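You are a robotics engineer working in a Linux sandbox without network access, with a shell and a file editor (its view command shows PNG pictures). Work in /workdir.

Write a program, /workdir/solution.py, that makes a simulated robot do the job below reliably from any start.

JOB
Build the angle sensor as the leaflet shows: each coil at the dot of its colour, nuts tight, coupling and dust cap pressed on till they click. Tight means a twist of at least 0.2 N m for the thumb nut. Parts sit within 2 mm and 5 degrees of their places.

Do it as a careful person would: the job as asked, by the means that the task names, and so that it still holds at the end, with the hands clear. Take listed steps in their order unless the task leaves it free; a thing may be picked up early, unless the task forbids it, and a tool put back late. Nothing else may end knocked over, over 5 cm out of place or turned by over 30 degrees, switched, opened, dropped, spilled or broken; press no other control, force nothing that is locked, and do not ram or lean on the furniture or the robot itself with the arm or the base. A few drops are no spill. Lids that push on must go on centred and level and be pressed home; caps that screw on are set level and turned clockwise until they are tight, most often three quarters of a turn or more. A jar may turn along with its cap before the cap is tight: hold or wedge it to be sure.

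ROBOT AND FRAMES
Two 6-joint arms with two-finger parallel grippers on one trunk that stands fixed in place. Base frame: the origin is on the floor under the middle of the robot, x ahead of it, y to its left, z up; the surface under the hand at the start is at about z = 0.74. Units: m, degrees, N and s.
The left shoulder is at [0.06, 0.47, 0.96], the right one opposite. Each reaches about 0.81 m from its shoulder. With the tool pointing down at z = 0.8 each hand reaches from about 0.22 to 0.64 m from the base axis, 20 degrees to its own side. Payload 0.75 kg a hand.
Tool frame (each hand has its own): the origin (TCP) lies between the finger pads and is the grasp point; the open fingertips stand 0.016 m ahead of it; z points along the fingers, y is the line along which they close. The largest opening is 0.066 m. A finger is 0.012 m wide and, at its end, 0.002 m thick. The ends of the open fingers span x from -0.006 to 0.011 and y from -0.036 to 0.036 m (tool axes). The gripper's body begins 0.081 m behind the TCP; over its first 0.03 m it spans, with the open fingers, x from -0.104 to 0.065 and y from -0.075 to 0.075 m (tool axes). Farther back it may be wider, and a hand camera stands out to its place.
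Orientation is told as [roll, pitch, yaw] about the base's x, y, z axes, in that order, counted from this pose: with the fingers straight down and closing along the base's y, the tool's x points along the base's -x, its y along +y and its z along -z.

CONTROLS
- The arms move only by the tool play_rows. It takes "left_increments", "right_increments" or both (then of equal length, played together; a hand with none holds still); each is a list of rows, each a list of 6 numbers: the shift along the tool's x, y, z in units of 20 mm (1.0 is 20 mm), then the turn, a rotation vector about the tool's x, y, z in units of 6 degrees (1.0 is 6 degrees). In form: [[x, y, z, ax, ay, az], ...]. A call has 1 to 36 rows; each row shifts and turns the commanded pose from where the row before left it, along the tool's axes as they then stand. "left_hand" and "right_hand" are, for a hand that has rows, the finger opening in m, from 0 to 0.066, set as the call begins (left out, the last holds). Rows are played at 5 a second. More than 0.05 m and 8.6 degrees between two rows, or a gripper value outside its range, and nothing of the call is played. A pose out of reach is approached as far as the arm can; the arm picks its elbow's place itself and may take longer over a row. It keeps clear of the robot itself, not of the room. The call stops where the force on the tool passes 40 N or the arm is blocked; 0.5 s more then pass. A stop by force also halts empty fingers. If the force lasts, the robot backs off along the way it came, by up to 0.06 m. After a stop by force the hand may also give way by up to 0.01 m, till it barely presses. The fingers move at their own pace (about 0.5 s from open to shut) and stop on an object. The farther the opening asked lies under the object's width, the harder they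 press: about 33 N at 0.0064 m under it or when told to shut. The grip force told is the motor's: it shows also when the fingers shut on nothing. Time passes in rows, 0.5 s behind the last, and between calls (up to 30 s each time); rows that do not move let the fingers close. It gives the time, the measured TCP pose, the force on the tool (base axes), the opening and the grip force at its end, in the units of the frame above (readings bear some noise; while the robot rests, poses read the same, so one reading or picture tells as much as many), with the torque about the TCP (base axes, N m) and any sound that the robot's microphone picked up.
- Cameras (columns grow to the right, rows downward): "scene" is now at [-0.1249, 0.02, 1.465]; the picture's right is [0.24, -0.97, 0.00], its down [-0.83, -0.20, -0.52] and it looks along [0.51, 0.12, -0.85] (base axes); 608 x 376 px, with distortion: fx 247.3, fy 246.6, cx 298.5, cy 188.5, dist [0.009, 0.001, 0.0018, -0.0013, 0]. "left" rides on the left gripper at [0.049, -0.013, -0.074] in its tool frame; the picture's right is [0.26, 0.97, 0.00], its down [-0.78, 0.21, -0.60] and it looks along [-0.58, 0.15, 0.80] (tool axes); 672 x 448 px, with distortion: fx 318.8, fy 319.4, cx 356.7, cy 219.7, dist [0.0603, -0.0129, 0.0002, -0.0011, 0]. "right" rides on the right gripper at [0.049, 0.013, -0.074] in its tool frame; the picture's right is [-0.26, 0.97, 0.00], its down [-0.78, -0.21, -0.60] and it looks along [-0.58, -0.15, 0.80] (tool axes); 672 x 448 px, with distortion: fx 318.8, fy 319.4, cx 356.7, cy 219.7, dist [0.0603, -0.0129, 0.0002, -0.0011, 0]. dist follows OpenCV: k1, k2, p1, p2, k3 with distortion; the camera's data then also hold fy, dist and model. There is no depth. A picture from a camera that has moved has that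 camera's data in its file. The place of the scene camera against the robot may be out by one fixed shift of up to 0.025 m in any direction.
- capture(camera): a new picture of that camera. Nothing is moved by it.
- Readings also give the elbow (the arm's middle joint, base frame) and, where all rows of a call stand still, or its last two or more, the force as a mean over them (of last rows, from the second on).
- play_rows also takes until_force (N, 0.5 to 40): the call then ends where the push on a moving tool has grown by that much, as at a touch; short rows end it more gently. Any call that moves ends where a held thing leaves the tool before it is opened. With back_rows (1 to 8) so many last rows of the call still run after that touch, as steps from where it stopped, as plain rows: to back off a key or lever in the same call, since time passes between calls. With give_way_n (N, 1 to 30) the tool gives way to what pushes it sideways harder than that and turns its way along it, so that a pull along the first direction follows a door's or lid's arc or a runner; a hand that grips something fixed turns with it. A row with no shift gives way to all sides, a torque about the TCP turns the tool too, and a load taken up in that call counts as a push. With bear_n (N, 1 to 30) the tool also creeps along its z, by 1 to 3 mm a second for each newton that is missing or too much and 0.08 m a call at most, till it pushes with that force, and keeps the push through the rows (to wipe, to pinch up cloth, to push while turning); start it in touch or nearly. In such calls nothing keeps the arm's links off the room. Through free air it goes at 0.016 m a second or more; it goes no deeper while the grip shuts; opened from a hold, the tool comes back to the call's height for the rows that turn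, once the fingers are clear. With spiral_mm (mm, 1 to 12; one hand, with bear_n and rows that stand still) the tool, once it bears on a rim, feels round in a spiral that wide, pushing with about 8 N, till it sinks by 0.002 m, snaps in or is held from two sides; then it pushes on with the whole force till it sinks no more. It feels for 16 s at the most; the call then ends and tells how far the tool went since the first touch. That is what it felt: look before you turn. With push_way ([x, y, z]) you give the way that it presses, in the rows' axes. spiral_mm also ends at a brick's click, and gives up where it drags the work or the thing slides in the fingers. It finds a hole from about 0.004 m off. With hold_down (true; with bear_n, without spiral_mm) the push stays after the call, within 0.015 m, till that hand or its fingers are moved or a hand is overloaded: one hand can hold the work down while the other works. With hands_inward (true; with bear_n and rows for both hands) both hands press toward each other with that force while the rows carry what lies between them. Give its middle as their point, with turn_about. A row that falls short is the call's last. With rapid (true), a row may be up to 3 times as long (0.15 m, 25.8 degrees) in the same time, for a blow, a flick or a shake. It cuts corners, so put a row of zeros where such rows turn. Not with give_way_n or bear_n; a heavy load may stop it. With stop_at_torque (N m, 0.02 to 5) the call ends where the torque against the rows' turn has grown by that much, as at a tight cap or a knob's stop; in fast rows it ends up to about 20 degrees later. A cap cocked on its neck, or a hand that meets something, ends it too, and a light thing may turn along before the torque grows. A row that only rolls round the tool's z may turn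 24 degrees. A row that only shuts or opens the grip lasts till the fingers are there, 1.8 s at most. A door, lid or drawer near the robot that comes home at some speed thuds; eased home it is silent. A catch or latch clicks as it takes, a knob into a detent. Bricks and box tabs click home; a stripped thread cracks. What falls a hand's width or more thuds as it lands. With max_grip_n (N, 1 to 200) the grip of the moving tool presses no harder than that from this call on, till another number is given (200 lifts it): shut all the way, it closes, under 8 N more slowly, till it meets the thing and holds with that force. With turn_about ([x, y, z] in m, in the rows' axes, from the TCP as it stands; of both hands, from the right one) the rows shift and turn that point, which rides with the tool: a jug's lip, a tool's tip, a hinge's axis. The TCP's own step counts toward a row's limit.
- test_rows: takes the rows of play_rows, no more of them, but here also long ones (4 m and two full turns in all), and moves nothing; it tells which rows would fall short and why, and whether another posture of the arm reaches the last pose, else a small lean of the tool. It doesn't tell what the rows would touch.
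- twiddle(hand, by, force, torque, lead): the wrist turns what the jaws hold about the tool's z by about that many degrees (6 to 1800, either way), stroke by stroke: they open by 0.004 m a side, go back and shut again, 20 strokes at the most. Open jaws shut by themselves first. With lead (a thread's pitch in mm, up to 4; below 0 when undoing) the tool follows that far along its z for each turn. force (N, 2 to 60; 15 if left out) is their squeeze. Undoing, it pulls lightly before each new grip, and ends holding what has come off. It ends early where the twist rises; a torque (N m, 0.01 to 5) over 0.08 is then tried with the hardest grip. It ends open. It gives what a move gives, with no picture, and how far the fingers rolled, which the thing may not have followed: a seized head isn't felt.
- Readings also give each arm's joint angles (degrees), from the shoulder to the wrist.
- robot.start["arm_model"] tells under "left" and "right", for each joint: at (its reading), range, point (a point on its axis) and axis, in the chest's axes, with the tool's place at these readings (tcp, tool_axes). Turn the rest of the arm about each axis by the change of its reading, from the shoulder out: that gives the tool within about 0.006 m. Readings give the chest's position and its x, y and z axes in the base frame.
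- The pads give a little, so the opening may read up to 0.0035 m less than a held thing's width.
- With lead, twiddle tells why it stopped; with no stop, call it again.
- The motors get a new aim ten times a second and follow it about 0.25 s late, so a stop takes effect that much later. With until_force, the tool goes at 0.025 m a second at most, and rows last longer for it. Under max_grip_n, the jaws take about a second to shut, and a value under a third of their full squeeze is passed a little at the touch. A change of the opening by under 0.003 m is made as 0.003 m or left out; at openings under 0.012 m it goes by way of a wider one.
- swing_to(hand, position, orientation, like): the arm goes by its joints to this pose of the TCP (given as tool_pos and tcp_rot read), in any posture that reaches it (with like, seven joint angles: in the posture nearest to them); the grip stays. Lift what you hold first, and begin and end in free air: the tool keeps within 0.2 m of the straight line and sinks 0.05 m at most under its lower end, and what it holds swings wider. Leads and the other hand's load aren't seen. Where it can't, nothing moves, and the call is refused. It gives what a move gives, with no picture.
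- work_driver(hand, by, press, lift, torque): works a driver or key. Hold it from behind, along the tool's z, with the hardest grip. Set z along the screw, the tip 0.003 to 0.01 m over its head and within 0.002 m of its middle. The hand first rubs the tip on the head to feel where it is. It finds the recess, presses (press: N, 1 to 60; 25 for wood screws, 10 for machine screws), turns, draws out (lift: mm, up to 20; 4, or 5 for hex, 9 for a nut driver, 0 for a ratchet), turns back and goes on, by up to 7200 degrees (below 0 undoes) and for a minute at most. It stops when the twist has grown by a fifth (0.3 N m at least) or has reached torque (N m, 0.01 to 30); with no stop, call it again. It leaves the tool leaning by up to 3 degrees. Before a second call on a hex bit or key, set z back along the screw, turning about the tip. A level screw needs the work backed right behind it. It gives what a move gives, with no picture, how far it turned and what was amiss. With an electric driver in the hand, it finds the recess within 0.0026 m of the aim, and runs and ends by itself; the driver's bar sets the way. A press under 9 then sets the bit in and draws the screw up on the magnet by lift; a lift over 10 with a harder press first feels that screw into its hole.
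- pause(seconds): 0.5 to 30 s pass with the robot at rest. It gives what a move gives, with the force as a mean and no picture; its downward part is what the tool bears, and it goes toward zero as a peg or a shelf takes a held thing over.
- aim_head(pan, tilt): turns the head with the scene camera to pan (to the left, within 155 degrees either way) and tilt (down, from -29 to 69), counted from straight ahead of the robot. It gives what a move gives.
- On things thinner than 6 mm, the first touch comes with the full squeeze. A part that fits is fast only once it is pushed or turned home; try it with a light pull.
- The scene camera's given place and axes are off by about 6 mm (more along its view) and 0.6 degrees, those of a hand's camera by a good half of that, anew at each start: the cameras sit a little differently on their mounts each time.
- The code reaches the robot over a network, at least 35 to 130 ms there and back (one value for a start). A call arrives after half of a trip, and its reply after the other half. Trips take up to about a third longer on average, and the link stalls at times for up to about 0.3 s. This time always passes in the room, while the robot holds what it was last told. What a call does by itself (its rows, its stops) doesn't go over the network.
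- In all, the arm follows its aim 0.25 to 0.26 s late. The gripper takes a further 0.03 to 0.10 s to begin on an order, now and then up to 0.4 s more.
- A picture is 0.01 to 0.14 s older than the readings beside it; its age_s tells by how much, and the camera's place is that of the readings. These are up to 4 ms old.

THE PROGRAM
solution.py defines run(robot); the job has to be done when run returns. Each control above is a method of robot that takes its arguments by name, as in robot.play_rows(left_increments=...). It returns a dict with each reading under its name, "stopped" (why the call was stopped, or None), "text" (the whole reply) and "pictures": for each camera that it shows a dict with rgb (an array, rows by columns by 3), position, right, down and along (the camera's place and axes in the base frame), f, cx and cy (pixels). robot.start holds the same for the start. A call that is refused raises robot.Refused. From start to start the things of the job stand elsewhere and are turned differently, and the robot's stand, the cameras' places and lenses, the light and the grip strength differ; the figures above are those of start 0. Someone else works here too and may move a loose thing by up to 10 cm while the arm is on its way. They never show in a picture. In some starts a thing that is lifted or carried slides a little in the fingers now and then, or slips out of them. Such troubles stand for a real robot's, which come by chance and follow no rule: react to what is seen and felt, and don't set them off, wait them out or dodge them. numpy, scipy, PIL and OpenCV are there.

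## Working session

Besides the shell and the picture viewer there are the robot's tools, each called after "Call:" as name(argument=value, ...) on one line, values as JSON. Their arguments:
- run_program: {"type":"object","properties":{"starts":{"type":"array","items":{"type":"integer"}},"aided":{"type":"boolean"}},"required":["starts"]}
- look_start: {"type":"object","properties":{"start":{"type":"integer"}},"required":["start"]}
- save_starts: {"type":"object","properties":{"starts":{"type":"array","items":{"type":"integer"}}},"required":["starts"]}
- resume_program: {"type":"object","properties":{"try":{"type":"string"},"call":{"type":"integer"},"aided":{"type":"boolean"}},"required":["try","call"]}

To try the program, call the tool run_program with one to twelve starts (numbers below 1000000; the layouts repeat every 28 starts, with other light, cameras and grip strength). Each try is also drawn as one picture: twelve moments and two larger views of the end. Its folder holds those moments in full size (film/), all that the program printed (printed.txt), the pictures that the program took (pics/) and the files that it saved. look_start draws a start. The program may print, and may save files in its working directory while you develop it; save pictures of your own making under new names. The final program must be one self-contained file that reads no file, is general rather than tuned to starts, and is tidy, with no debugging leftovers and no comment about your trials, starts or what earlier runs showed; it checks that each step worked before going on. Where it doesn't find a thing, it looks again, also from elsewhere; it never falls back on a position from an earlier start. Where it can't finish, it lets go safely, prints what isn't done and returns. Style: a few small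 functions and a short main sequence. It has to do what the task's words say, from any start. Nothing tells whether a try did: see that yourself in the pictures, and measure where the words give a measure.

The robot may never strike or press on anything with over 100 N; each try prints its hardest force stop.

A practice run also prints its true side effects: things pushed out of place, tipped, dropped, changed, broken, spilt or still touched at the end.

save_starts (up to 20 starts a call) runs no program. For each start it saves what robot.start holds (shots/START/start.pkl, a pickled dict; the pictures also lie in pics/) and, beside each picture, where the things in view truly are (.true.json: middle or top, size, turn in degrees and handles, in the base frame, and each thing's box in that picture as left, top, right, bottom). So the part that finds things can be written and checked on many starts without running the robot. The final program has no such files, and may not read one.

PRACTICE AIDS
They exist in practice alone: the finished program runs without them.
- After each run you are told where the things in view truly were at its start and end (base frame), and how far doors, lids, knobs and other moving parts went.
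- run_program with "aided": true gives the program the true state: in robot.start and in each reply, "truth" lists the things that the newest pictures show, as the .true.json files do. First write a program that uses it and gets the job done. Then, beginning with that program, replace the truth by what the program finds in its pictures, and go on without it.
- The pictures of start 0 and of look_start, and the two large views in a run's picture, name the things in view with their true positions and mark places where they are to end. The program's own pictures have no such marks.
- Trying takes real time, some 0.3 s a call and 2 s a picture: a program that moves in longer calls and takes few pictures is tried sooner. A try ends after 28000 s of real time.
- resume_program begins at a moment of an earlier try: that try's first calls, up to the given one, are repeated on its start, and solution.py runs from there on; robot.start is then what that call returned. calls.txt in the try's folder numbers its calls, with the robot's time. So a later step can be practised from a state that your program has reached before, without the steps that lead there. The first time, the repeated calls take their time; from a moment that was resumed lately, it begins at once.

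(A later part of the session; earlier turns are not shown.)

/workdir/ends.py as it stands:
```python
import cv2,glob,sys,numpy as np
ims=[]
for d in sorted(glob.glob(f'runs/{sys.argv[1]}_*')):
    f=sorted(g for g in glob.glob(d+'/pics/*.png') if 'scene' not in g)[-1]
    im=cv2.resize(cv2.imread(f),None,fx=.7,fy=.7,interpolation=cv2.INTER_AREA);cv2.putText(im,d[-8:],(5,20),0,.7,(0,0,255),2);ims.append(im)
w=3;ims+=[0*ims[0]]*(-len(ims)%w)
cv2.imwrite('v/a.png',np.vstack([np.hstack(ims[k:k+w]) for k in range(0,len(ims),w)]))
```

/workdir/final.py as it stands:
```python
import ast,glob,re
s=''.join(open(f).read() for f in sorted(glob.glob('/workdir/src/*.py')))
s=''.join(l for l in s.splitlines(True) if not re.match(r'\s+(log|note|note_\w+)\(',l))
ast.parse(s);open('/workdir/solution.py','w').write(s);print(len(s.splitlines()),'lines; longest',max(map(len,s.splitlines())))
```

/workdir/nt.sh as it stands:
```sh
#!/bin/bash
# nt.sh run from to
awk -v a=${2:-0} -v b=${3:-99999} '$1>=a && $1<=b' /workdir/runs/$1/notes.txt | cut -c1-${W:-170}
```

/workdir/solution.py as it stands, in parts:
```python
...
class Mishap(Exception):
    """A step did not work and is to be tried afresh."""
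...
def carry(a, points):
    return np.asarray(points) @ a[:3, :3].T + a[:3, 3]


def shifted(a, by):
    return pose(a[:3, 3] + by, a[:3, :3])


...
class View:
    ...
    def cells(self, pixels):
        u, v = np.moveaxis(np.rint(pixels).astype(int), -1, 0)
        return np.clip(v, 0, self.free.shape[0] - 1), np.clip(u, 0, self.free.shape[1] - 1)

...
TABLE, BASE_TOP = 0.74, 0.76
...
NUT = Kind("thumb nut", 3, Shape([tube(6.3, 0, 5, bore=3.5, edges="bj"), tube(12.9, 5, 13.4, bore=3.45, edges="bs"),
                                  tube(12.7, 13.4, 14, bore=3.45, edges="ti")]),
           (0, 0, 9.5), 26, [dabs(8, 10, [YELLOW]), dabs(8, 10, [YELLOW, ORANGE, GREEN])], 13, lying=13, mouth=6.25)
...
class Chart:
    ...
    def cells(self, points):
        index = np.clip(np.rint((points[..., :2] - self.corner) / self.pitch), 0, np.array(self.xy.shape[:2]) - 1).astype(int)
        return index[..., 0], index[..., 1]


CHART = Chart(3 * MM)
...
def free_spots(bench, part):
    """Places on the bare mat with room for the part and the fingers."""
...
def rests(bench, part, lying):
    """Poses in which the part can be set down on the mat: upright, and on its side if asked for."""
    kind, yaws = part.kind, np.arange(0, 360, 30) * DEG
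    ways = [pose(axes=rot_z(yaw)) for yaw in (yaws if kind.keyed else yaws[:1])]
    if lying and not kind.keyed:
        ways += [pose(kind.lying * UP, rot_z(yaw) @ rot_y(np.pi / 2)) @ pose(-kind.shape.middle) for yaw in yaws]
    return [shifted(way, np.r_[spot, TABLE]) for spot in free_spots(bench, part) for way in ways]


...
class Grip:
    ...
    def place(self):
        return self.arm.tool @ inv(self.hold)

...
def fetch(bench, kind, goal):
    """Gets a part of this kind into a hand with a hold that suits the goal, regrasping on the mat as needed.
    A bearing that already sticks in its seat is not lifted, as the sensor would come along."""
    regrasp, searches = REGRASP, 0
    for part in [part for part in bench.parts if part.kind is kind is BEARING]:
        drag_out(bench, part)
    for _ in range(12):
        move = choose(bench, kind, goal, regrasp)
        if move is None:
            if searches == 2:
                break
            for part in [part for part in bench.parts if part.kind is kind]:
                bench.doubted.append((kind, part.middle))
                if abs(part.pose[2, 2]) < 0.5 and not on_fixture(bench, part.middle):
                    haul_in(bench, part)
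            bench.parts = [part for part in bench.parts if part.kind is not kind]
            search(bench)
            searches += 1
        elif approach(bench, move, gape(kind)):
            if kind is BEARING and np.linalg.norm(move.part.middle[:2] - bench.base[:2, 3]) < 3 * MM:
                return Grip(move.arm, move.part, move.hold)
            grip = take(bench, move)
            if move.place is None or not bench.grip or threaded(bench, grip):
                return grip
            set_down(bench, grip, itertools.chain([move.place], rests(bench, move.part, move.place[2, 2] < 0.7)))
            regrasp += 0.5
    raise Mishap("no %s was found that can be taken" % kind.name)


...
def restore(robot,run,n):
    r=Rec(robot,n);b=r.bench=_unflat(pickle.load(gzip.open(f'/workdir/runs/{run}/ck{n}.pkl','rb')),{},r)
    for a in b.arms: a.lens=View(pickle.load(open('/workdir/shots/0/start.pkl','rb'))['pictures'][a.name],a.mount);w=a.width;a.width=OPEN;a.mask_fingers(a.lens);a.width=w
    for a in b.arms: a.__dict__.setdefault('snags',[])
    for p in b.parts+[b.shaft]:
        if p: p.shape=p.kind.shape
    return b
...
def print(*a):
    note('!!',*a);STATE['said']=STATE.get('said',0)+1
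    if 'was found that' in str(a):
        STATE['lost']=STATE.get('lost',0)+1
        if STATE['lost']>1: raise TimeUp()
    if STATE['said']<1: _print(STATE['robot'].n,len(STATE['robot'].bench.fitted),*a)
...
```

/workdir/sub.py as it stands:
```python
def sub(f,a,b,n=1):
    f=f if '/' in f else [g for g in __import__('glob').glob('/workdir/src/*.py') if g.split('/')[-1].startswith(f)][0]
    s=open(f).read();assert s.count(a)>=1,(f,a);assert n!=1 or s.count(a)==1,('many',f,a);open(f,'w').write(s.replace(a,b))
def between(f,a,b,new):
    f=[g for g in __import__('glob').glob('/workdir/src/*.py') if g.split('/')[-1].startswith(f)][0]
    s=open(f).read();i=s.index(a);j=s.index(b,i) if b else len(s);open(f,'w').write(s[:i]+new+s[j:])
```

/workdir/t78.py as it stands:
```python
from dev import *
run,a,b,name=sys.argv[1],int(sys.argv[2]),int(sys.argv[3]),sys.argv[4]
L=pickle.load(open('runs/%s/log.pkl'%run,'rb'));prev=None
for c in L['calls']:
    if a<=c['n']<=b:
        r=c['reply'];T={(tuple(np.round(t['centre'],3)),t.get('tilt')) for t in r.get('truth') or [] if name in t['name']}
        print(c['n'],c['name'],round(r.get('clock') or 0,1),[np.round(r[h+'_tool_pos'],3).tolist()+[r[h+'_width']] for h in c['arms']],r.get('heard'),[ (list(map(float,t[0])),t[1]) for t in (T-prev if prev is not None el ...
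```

View /workdir/v/a.png

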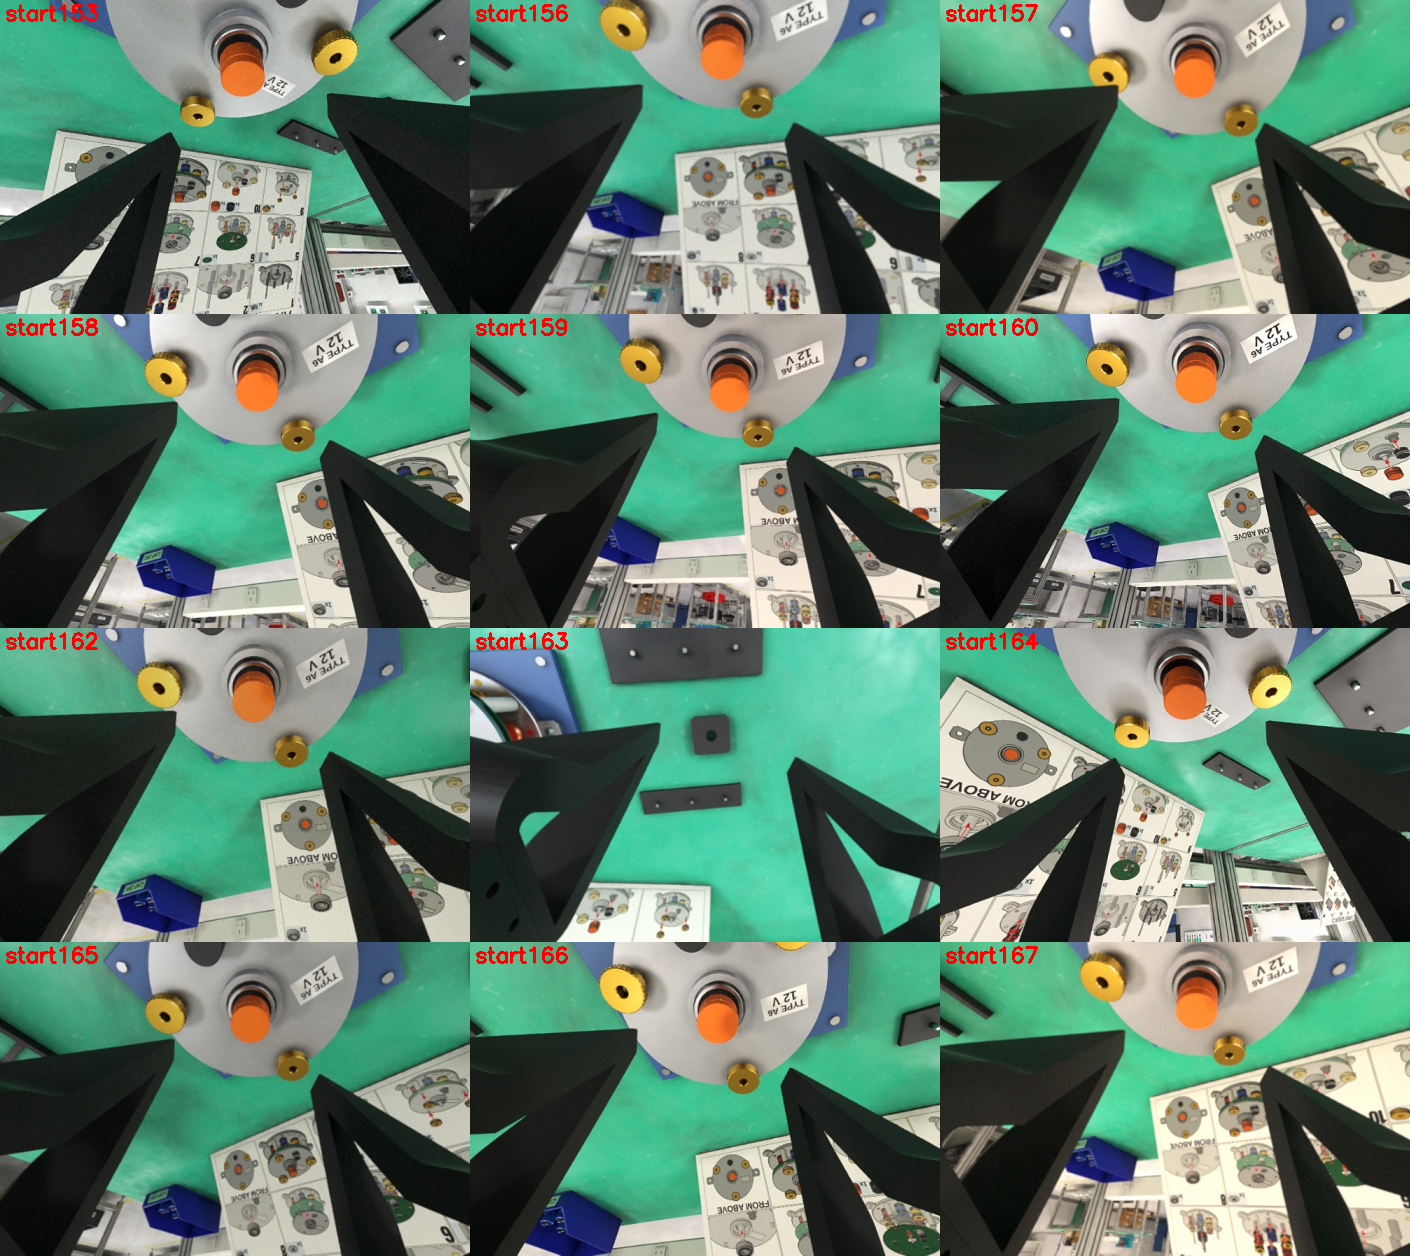

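```bash
cd /workdir && sed -i "s/f=sorted(g for g in glob.glob(d+'\/pics\/\*.png') if 'scene' not in g)\[-1\]/f=max((g for g in glob.glob(d+'\/pics\/*.png') if 'scene' not in g),key=lambda g:int(g.split('\/')[-1].split('_')[0]))/" ends.py; ./nt.sh 077_start163 595 720 | grep -v 'travel\|true-mine\| peck\| back\|stroke' | cut -c1-110; echo; ./nt.sh 077_start163 905 1000 | grep -v 'travel\|true-mine\| peck\| back\|stroke' | cut -c1-110
```

```text
595 press 24 [-0.5,-0.2,5.8]  l 0.8 20
596 press 28 [-0.3,-0.4,-1.1]  l 0.8 20
597 press 32 [0.3,-0.5,-1.6]  l 0.8 20
598 press 35 [0.4,-0.4,-1.6]  l 0.8 20
602 sensor 0.63 313 [1.1,-0.1,-0.9,-0.1,-0.1,-0.3]
602 SEATED? 0.58 173 [-0.2,-0.1,-0.0,0.0,0.0,-0.0] free 0.58 173 [-0.2,-0.2,-0.0,-0.6,0.1,0.0] true [-1.0,-0.0
602 ===== 14 thumb nut t 928 cpu 72 rss [340,251]
602 route thumb nut 1 left 1.87 35.0 0.17 1.7005376
604 loose 0.75 0 [2.5,-0.8,-3.9,-5.4,-10.6,-0.4]
604 mouth thumb nut 0.0 -0.22 23 -0.81
604 route thumb nut 1 left 2.3 30.0 0.43 1.8754785
606 loose 0.09 0 [1.7,-0.4,-1.2,0.4,0.4,0.0]
606 mouth thumb nut 0.0 -0.25 23 -0.75
611 gripped 25.6 [1.5,-2.1,2.3] q3 67.71
612 STOP stopped in row 5 (left hand): the held thing left the tool; the commanded pose is now the measured on
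612 !! Trying again: the part slipped out of the fingers
619 found thumb nut 0.59 [407.3,9.2,748.1] 26
619 route thumb nut 1 left 1.84 35.0 0.14 1.7005376
622 loose 0.25 0 [10.3,-4.2,11.0,8.6,-67.4,-51.3]
629 found thumb nut 0.77 [406.3,6.5,746.2] 1
629 route thumb nut 1 left 2.34 30.0 0.46 1.8754785
632 loose 0.69 0 [-0.6,-0.2,-0.3,-0.3,-0.7,0.0]
632 mouth thumb nut 0.05 -0.17 23 -0.75
637 gripped 24.8 [0.7,0.2,-0.4] q3 82.74
639 held 0.82 68 [-1.9,0.4,3.5,-0.4,0.9,0.4]
639 mouth thumb nut 0.06 -0.28 23 -0.58
639 arc [-8.0,64.0]
642 held 0.82 67 [-0.0,0.1,0.2,-0.2,0.3,0.2]
642 sensor 0.55 128 [0.6,0.3,-1.1,-0.2,-0.1,0.1]
655 held 0.75 63 [-4.2,-0.3,0.8,0.6,-9.1,-0.4]
655 sensor 0.51 140 [0.5,0.2,-0.5,0.0,-0.1,0.0]
655 !! Trying again: the thumb nut has turned too far in the fingers
660 held 0.76 64 [0.7,-0.0,1.1,0.1,2.9,-0.0]
665 route thumb nut 1 left 2.33 30.0 0.46 1.8754785
667 loose 0.72 0 [-0.6,0.6,1.2,-0.2,-0.9,0.1]
667 mouth thumb nut 0.18 -0.2 23 -0.75
676 gripped 24.8 [1.0,-0.4,-0.1] q3 89.88
678 held 0.83 68 [-1.0,0.3,3.0,-0.2,0.3,0.2]
678 mouth thumb nut 0.18 -0.32 23 -0.6
678 arc [-8.0,64.0]
681 held 0.71 69 [0.3,0.1,-0.2,-0.0,0.7,0.0]
681 sensor 0.56 115 [0.7,0.3,-0.6,-0.1,-0.1,0.0]

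907 held 0.63 89 [-1.2,-0.3,0.1,1.1,5.0,1.6]
914 route thumb nut 1 left 4.04 40.0 1.9 2.1385643
914 route thumb nut 1 left 4.04 40.0 1.9 2.1385643
916 loose 0.58 0 [-3.6,0.5,-0.9,-0.7,-0.0,1.3]
916 mouth thumb nut 0.1 -0.17 23 -0.42
918 !! Trying again: something is in the way of the fingers
920 haul 0.23 left 4 88
923 loose 0.52 0 [-1.7,-1.9,0.1,-5.2,-0.1,0.2]
925 hauled 14.0
926 STOP stopped in row 5 (left hand): the held thing left the tool; the commanded pose is now the measured on
926 !! Trying again: the part slipped out of the fingers
999 found thumb nut 0.34 [331.8,329.8,751.9] 90
999 route thumb nut 1 left 4.72 45.0 1.82 2.9010203
999 route thumb nut 1 left 4.72 45.0 1.82 2.9010203
```

View /workdir/runs/077_start163/film.png

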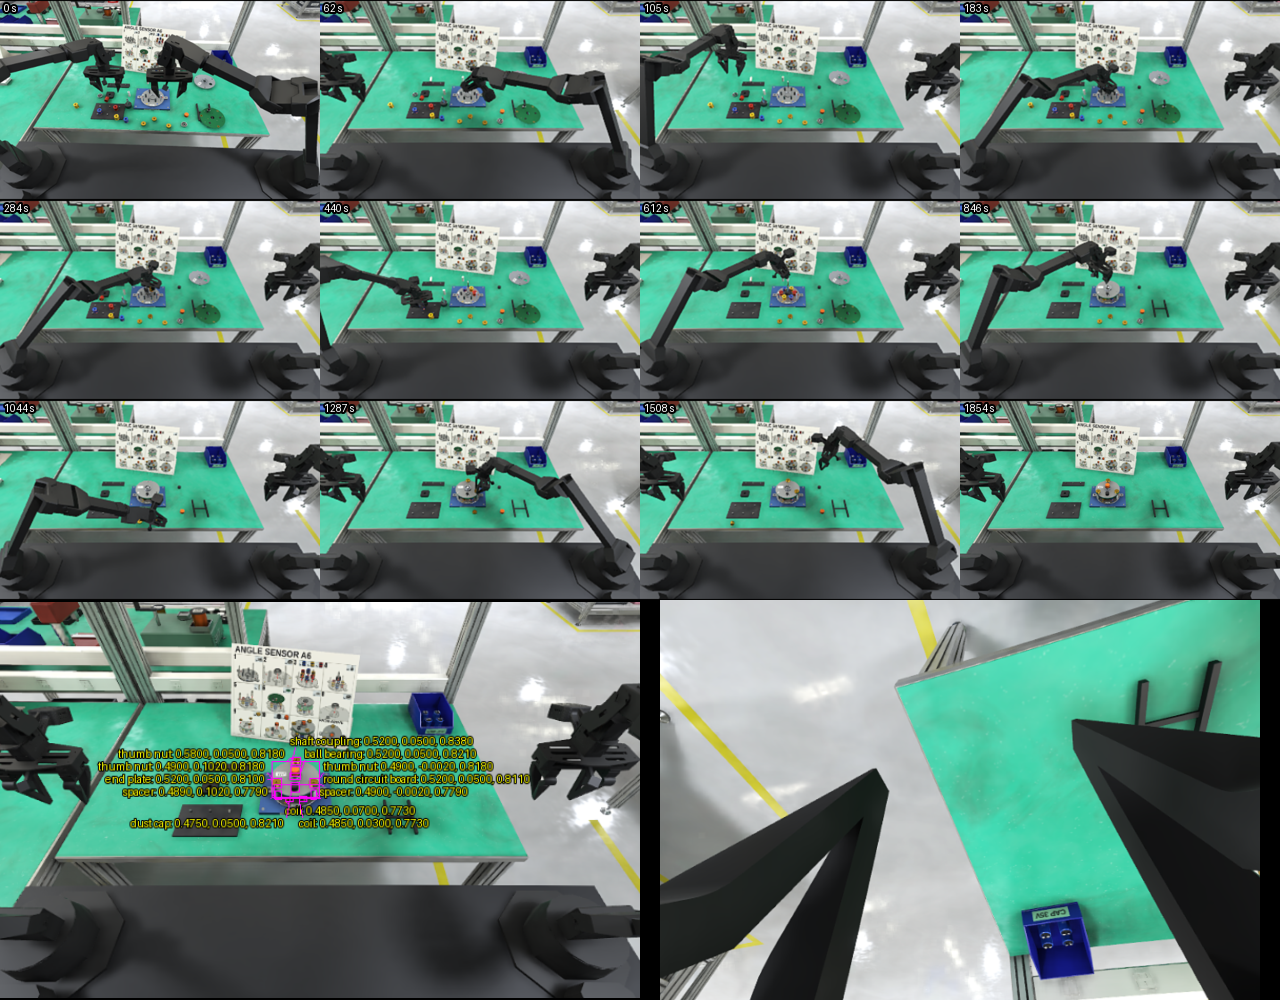

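```bash
cd /workdir && ./nt.sh 077_start163 870 1050 | grep -v 'travel\|true-mine\| peck\| back\|stroke' | cut -c1-110; python show.py s1 c280 077_start163 604 606 606r 622 916 916r 923; python t78.py 077_start163 600 1050 "thumb nut" | head -40
```

```text
889 sensor 0.6 487 [-1.3,-0.3,-0.7,-0.3,0.2,0.2]
889 SEATED? 0.57 94 [-0.1,0.1,-0.1,-0.1,0.1,-0.0] free 0.63 95 [-0.3,-0.4,-0.1,-2.1,1.2,0.0] true [1.1,-0.0,-0
889 ===== 16 thumb nut t 1376 cpu 86 rss [340,257]
889 route thumb nut 1 left 0.28 5.0 0.13 0.1488013
892 loose 0.73 0 [-0.5,-1.3,-4.3,0.8,3.7,-0.1]
892 mouth thumb nut 0.51 -0.0 23 -0.91
892 route thumb nut 2 left 9.34 135.0 1.81 1.1728821
895 loose 0.62 0 [1.3,1.7,-1.8,-0.1,1.9,-0.1]
895 mouth thumb nut 0.71 0.04 23 0.93
902 gripped 24.8 [1.1,0.6,-0.0] q3 86.96
904 held 0.66 92 [0.9,0.6,-0.1,0.3,-1.0,0.5]
904 mouth thumb nut 0.58 0.05 23 0.93
907 held 0.63 89 [-1.2,-0.3,0.1,1.1,5.0,1.6]
914 route thumb nut 1 left 4.04 40.0 1.9 2.1385643
914 route thumb nut 1 left 4.04 40.0 1.9 2.1385643
916 loose 0.58 0 [-3.6,0.5,-0.9,-0.7,-0.0,1.3]
916 mouth thumb nut 0.1 -0.17 23 -0.42
918 !! Trying again: something is in the way of the fingers
920 haul 0.23 left 4 88
923 loose 0.52 0 [-1.7,-1.9,0.1,-5.2,-0.1,0.2]
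925 hauled 14.0
926 STOP stopped in row 5 (left hand): the held thing left the tool; the commanded pose is now the measured on
926 !! Trying again: the part slipped out of the fingers
999 found thumb nut 0.34 [331.8,329.8,751.9] 90
999 route thumb nut 1 left 4.72 45.0 1.82 2.9010203
999 route thumb nut 1 left 4.72 45.0 1.82 2.9010203
1002 loose 0.6 0 [-0.2,0.5,-1.0,-0.8,0.0,-0.3]
1002 mouth thumb nut 0.13 -0.21 23 -0.37
1008 gripped 24.8 [-0.3,-0.1,-0.2] q3 130.8
1010 held 0.65 77 [-0.8,0.4,1.5,0.7,-3.0,-1.1]
1010 mouth thumb nut 0.14 -0.21 23 -0.43
1010 arc [-12.0,72.0]
1013 held 0.69 75 [0.7,-0.0,-1.6,-0.4,1.4,0.7]
1013 sensor 0.53 631 [0.6,-1.1,-0.2,-0.4,-0.1,0.0]
600 play_rows 926.7 [[0.515, 0.058, 0.889, 0.0205]] None [([0.337, 0.089, 0.747], 0), ([0.329, -0.045, 0.747], 0)]
601 play_rows 928.1 [[0.514, 0.058, 0.889, 0.0659]] None []
602 capture 0 [] None []
603 play_rows 931.0 [[0.323, -0.036, 0.814, 0.0338]] None []
604 capture 0 [] None []
605 play_rows 936.9 [[0.379, 0.047, 0.812, 0.0338]] None []
606 capture 0 [] None []
607 play_rows 938.6 [[0.376, 0.042, 0.783, 0.0338]] None []
608 play_rows 939.4 [[0.376, 0.041, 0.782, 0.0338]] None []
609 play_rows 940.9 [[0.37, 0.039, 0.759, 0.0338]] None []
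610 play_rows 941.7 [[0.371, 0.037, 0.763, 0.0338]] None []
611 play_rows 943.3 [[0.373, 0.036, 0.765, 0.0256]] None []
612 play_rows 946.0 [[0.372, 0.037, 0.816, 0.0]] None []
613 play_rows 947.0 [[0.374, 0.036, 0.819, 0.0]] None []
614 play_rows 949.1 [[0.374, 0.034, 0.91, 0.0]] None []
615 play_rows 952.6 [[0.359, 0.164, 0.954, 0.0659]] None []
616 capture 0 [] None []
617 play_rows 955.8 [[0.268, 0.462, 1.02, 0.0659]] None []
618 play_rows 959.4 [[0.313, -0.059, 0.999, 0.0659]] None []
619 capture 0 [] None []
620 play_rows 964.7 [[0.281, -0.457, 1.024, 0.0659]] None []
621 play_rows 970.1 [[0.404, 0.018, 0.811, 0.0328]] None []
622 capture 0 [] None []
623 play_rows 973.6 [[0.395, 0.141, 0.954, 0.0659]] None []
624 capture 0 [] None []
625 play_rows 976.0 [[0.334, 0.091, 0.949, 0.0659]] None []
626 capture 0 [] None []
627 play_rows 979.5 [[0.27, 0.463, 1.017, 0.0659]] None []
628 play_rows 982.8 [[0.36, -0.082, 1.001, 0.0659]] None []
629 capture 0 [] None []
630 play_rows 987.4 [[0.277, -0.458, 1.018, 0.0659]] None []
631 play_rows 992.0 [[0.32, -0.03, 0.807, 0.0328]] None []
632 capture 0 [] None []
633 play_rows 993.5 [[0.324, -0.036, 0.783, 0.0328]] None []
634 play_rows 994.2 [[0.326, -0.035, 0.782, 0.0328]] None []
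635 play_rows 995.8 [[0.329, -0.038, 0.763, 0.0328]] None []
636 play_rows 996.6 [[0.33, -0.038, 0.761, 0.0328]] None []
637 play_rows 998.0 [[0.331, -0.038, 0.761, 0.0248]] None [([0.328, -0.046, 0.747], 0)]
638 play_rows 999.8 [[0.33, -0.038, 0.811, 0.0248]] None [([0.328, -0.046, 0.797], 0)]
639 capture 0 [] None []Traceback (most recent call last):
  File "/workdir/t78.py", line 7, in <module>
    print(c['n'],c['name'],round(r.get('clock') or 0,1),[np.round(r[h+'_tool_pos'],3).tolist()+[r[h+'_width']] for h in c['arms']],r.get('heard'),[ (list(map(float,t[0])),t[1]) for t in (T-prev if prev is not None else T)]);prev=(prev or set())|T
    ~~~~~^^^^^^^^^^^^^^^^^^^^^^^^^^^^^^^^^^^^^^^^^^^^^^^^^^^^^^^^^^^^^^^^^^^^^^^^^^^^^^^^^^^^^^^^^^^^^^^^^^^^^^^^^^^^^^^^^^^^^^^^^^^^^^^^^^^^^^^^^^^^^^^^^^^^^^^^^^^^^^^^^^^^^^^^^^^^^^^^^^^^^^^^^^^^^^^^^^^^^^^^^^^^^^^^^^^^^^
BrokenPipeError: [Errno 32] Broken pipe
```

View /workdir/v/a.png

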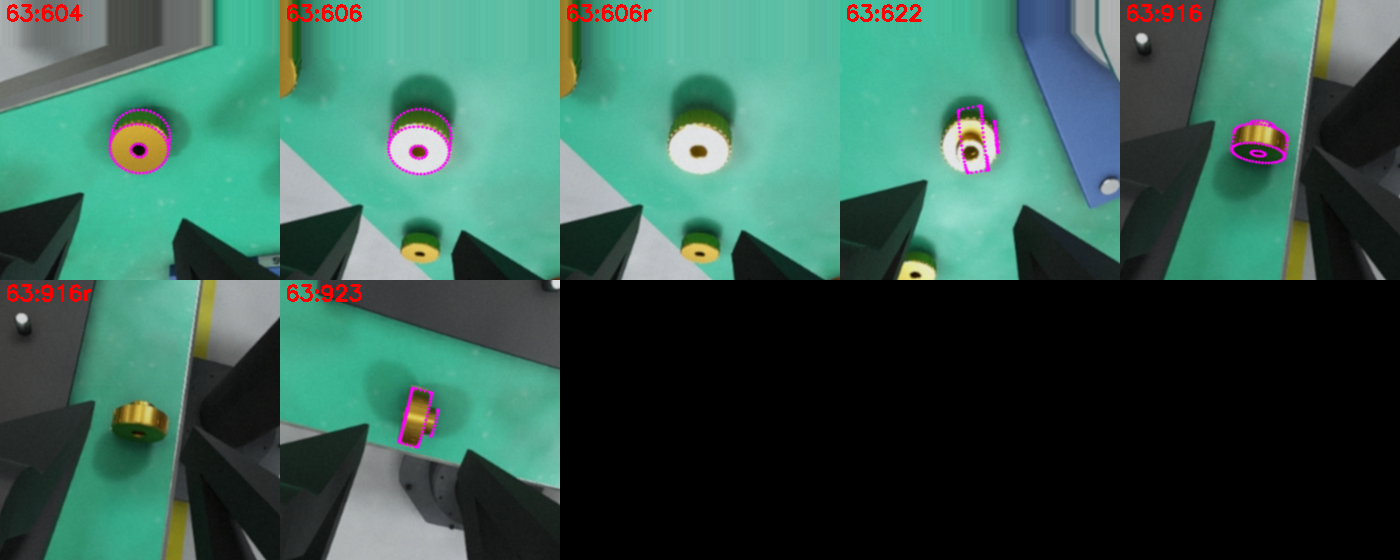

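```bash
cd /workdir && cat > ed.py <<'E'
from sub import *
sub('g','''    """Poses in which the part can be set down on the mat: upright, and on its side if asked for."""''','''    """Poses in which the part can be set down on the mat: upright, and if asked for on its side where it cannot roll off."""''')
sub('g','''    return [shifted(way, np.r_[spot, TABLE]) for spot in free_spots(bench, part) for way in ways]
''','''    places, track = [shifted(way, np.r_[spot, TABLE]) for spot in free_spots(bench, part) for way in ways], [(0, 0.06, 0), (0, -0.06, 0)]
    return [place for place in places if place[2, 2] > 0.5 or bench.top[CHART.cells(carry(place, track))].all()]
''')
sub('h','''    raise Mishap("no %s was found that can be taken" % kind.name)''','''    bench.doubted.clear()
    raise Mishap("no %s was found that can be taken" % kind.name)''')
E
python ed.py; python - <<'E'
from t53 import *
b=restore(R,'077_start163',889)
p=[p for p in b.parts if p.kind is NUT][0]
print(len(free_spots(b,p))*13,len(rests(b,p,True)),len(rests(b,p,False)))
b=restore(R,'077_start160',sorted(int(f.split('ck')[-1][:-4]) for f in glob.glob('runs/077_start160/ck*'))[0])
for p in b.parts[:6]: print(p.kind.name,len(free_spots(b,p))*13,len(rests(b,p,True)),len(rests(b,p,False)))
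E
python final.py; python lint.py; cp solution.py final_v2.py; grep -n "note\|log(\|truth\|pickle\|open(" solution.py; python -c "
import solution; print(solution.run)"
```

```text
104 72 8
spacer 91 91 7
coupling 104 104 8
spacer 91 91 7
magnet shaft 78 76 6
spacer 91 91 7
circuit board 65 60 60
2292 lines; longest 139
unused def run
undefined set()
874:    blueness = np.clip(np.log(blue / np.maximum(red, green)) / 0.1 - 1, -1, 1)
889:    """Looks at the base with a camera whose pose is still uncertain and notes what it sees."""
<function run at 0x7f808c304c20>
```

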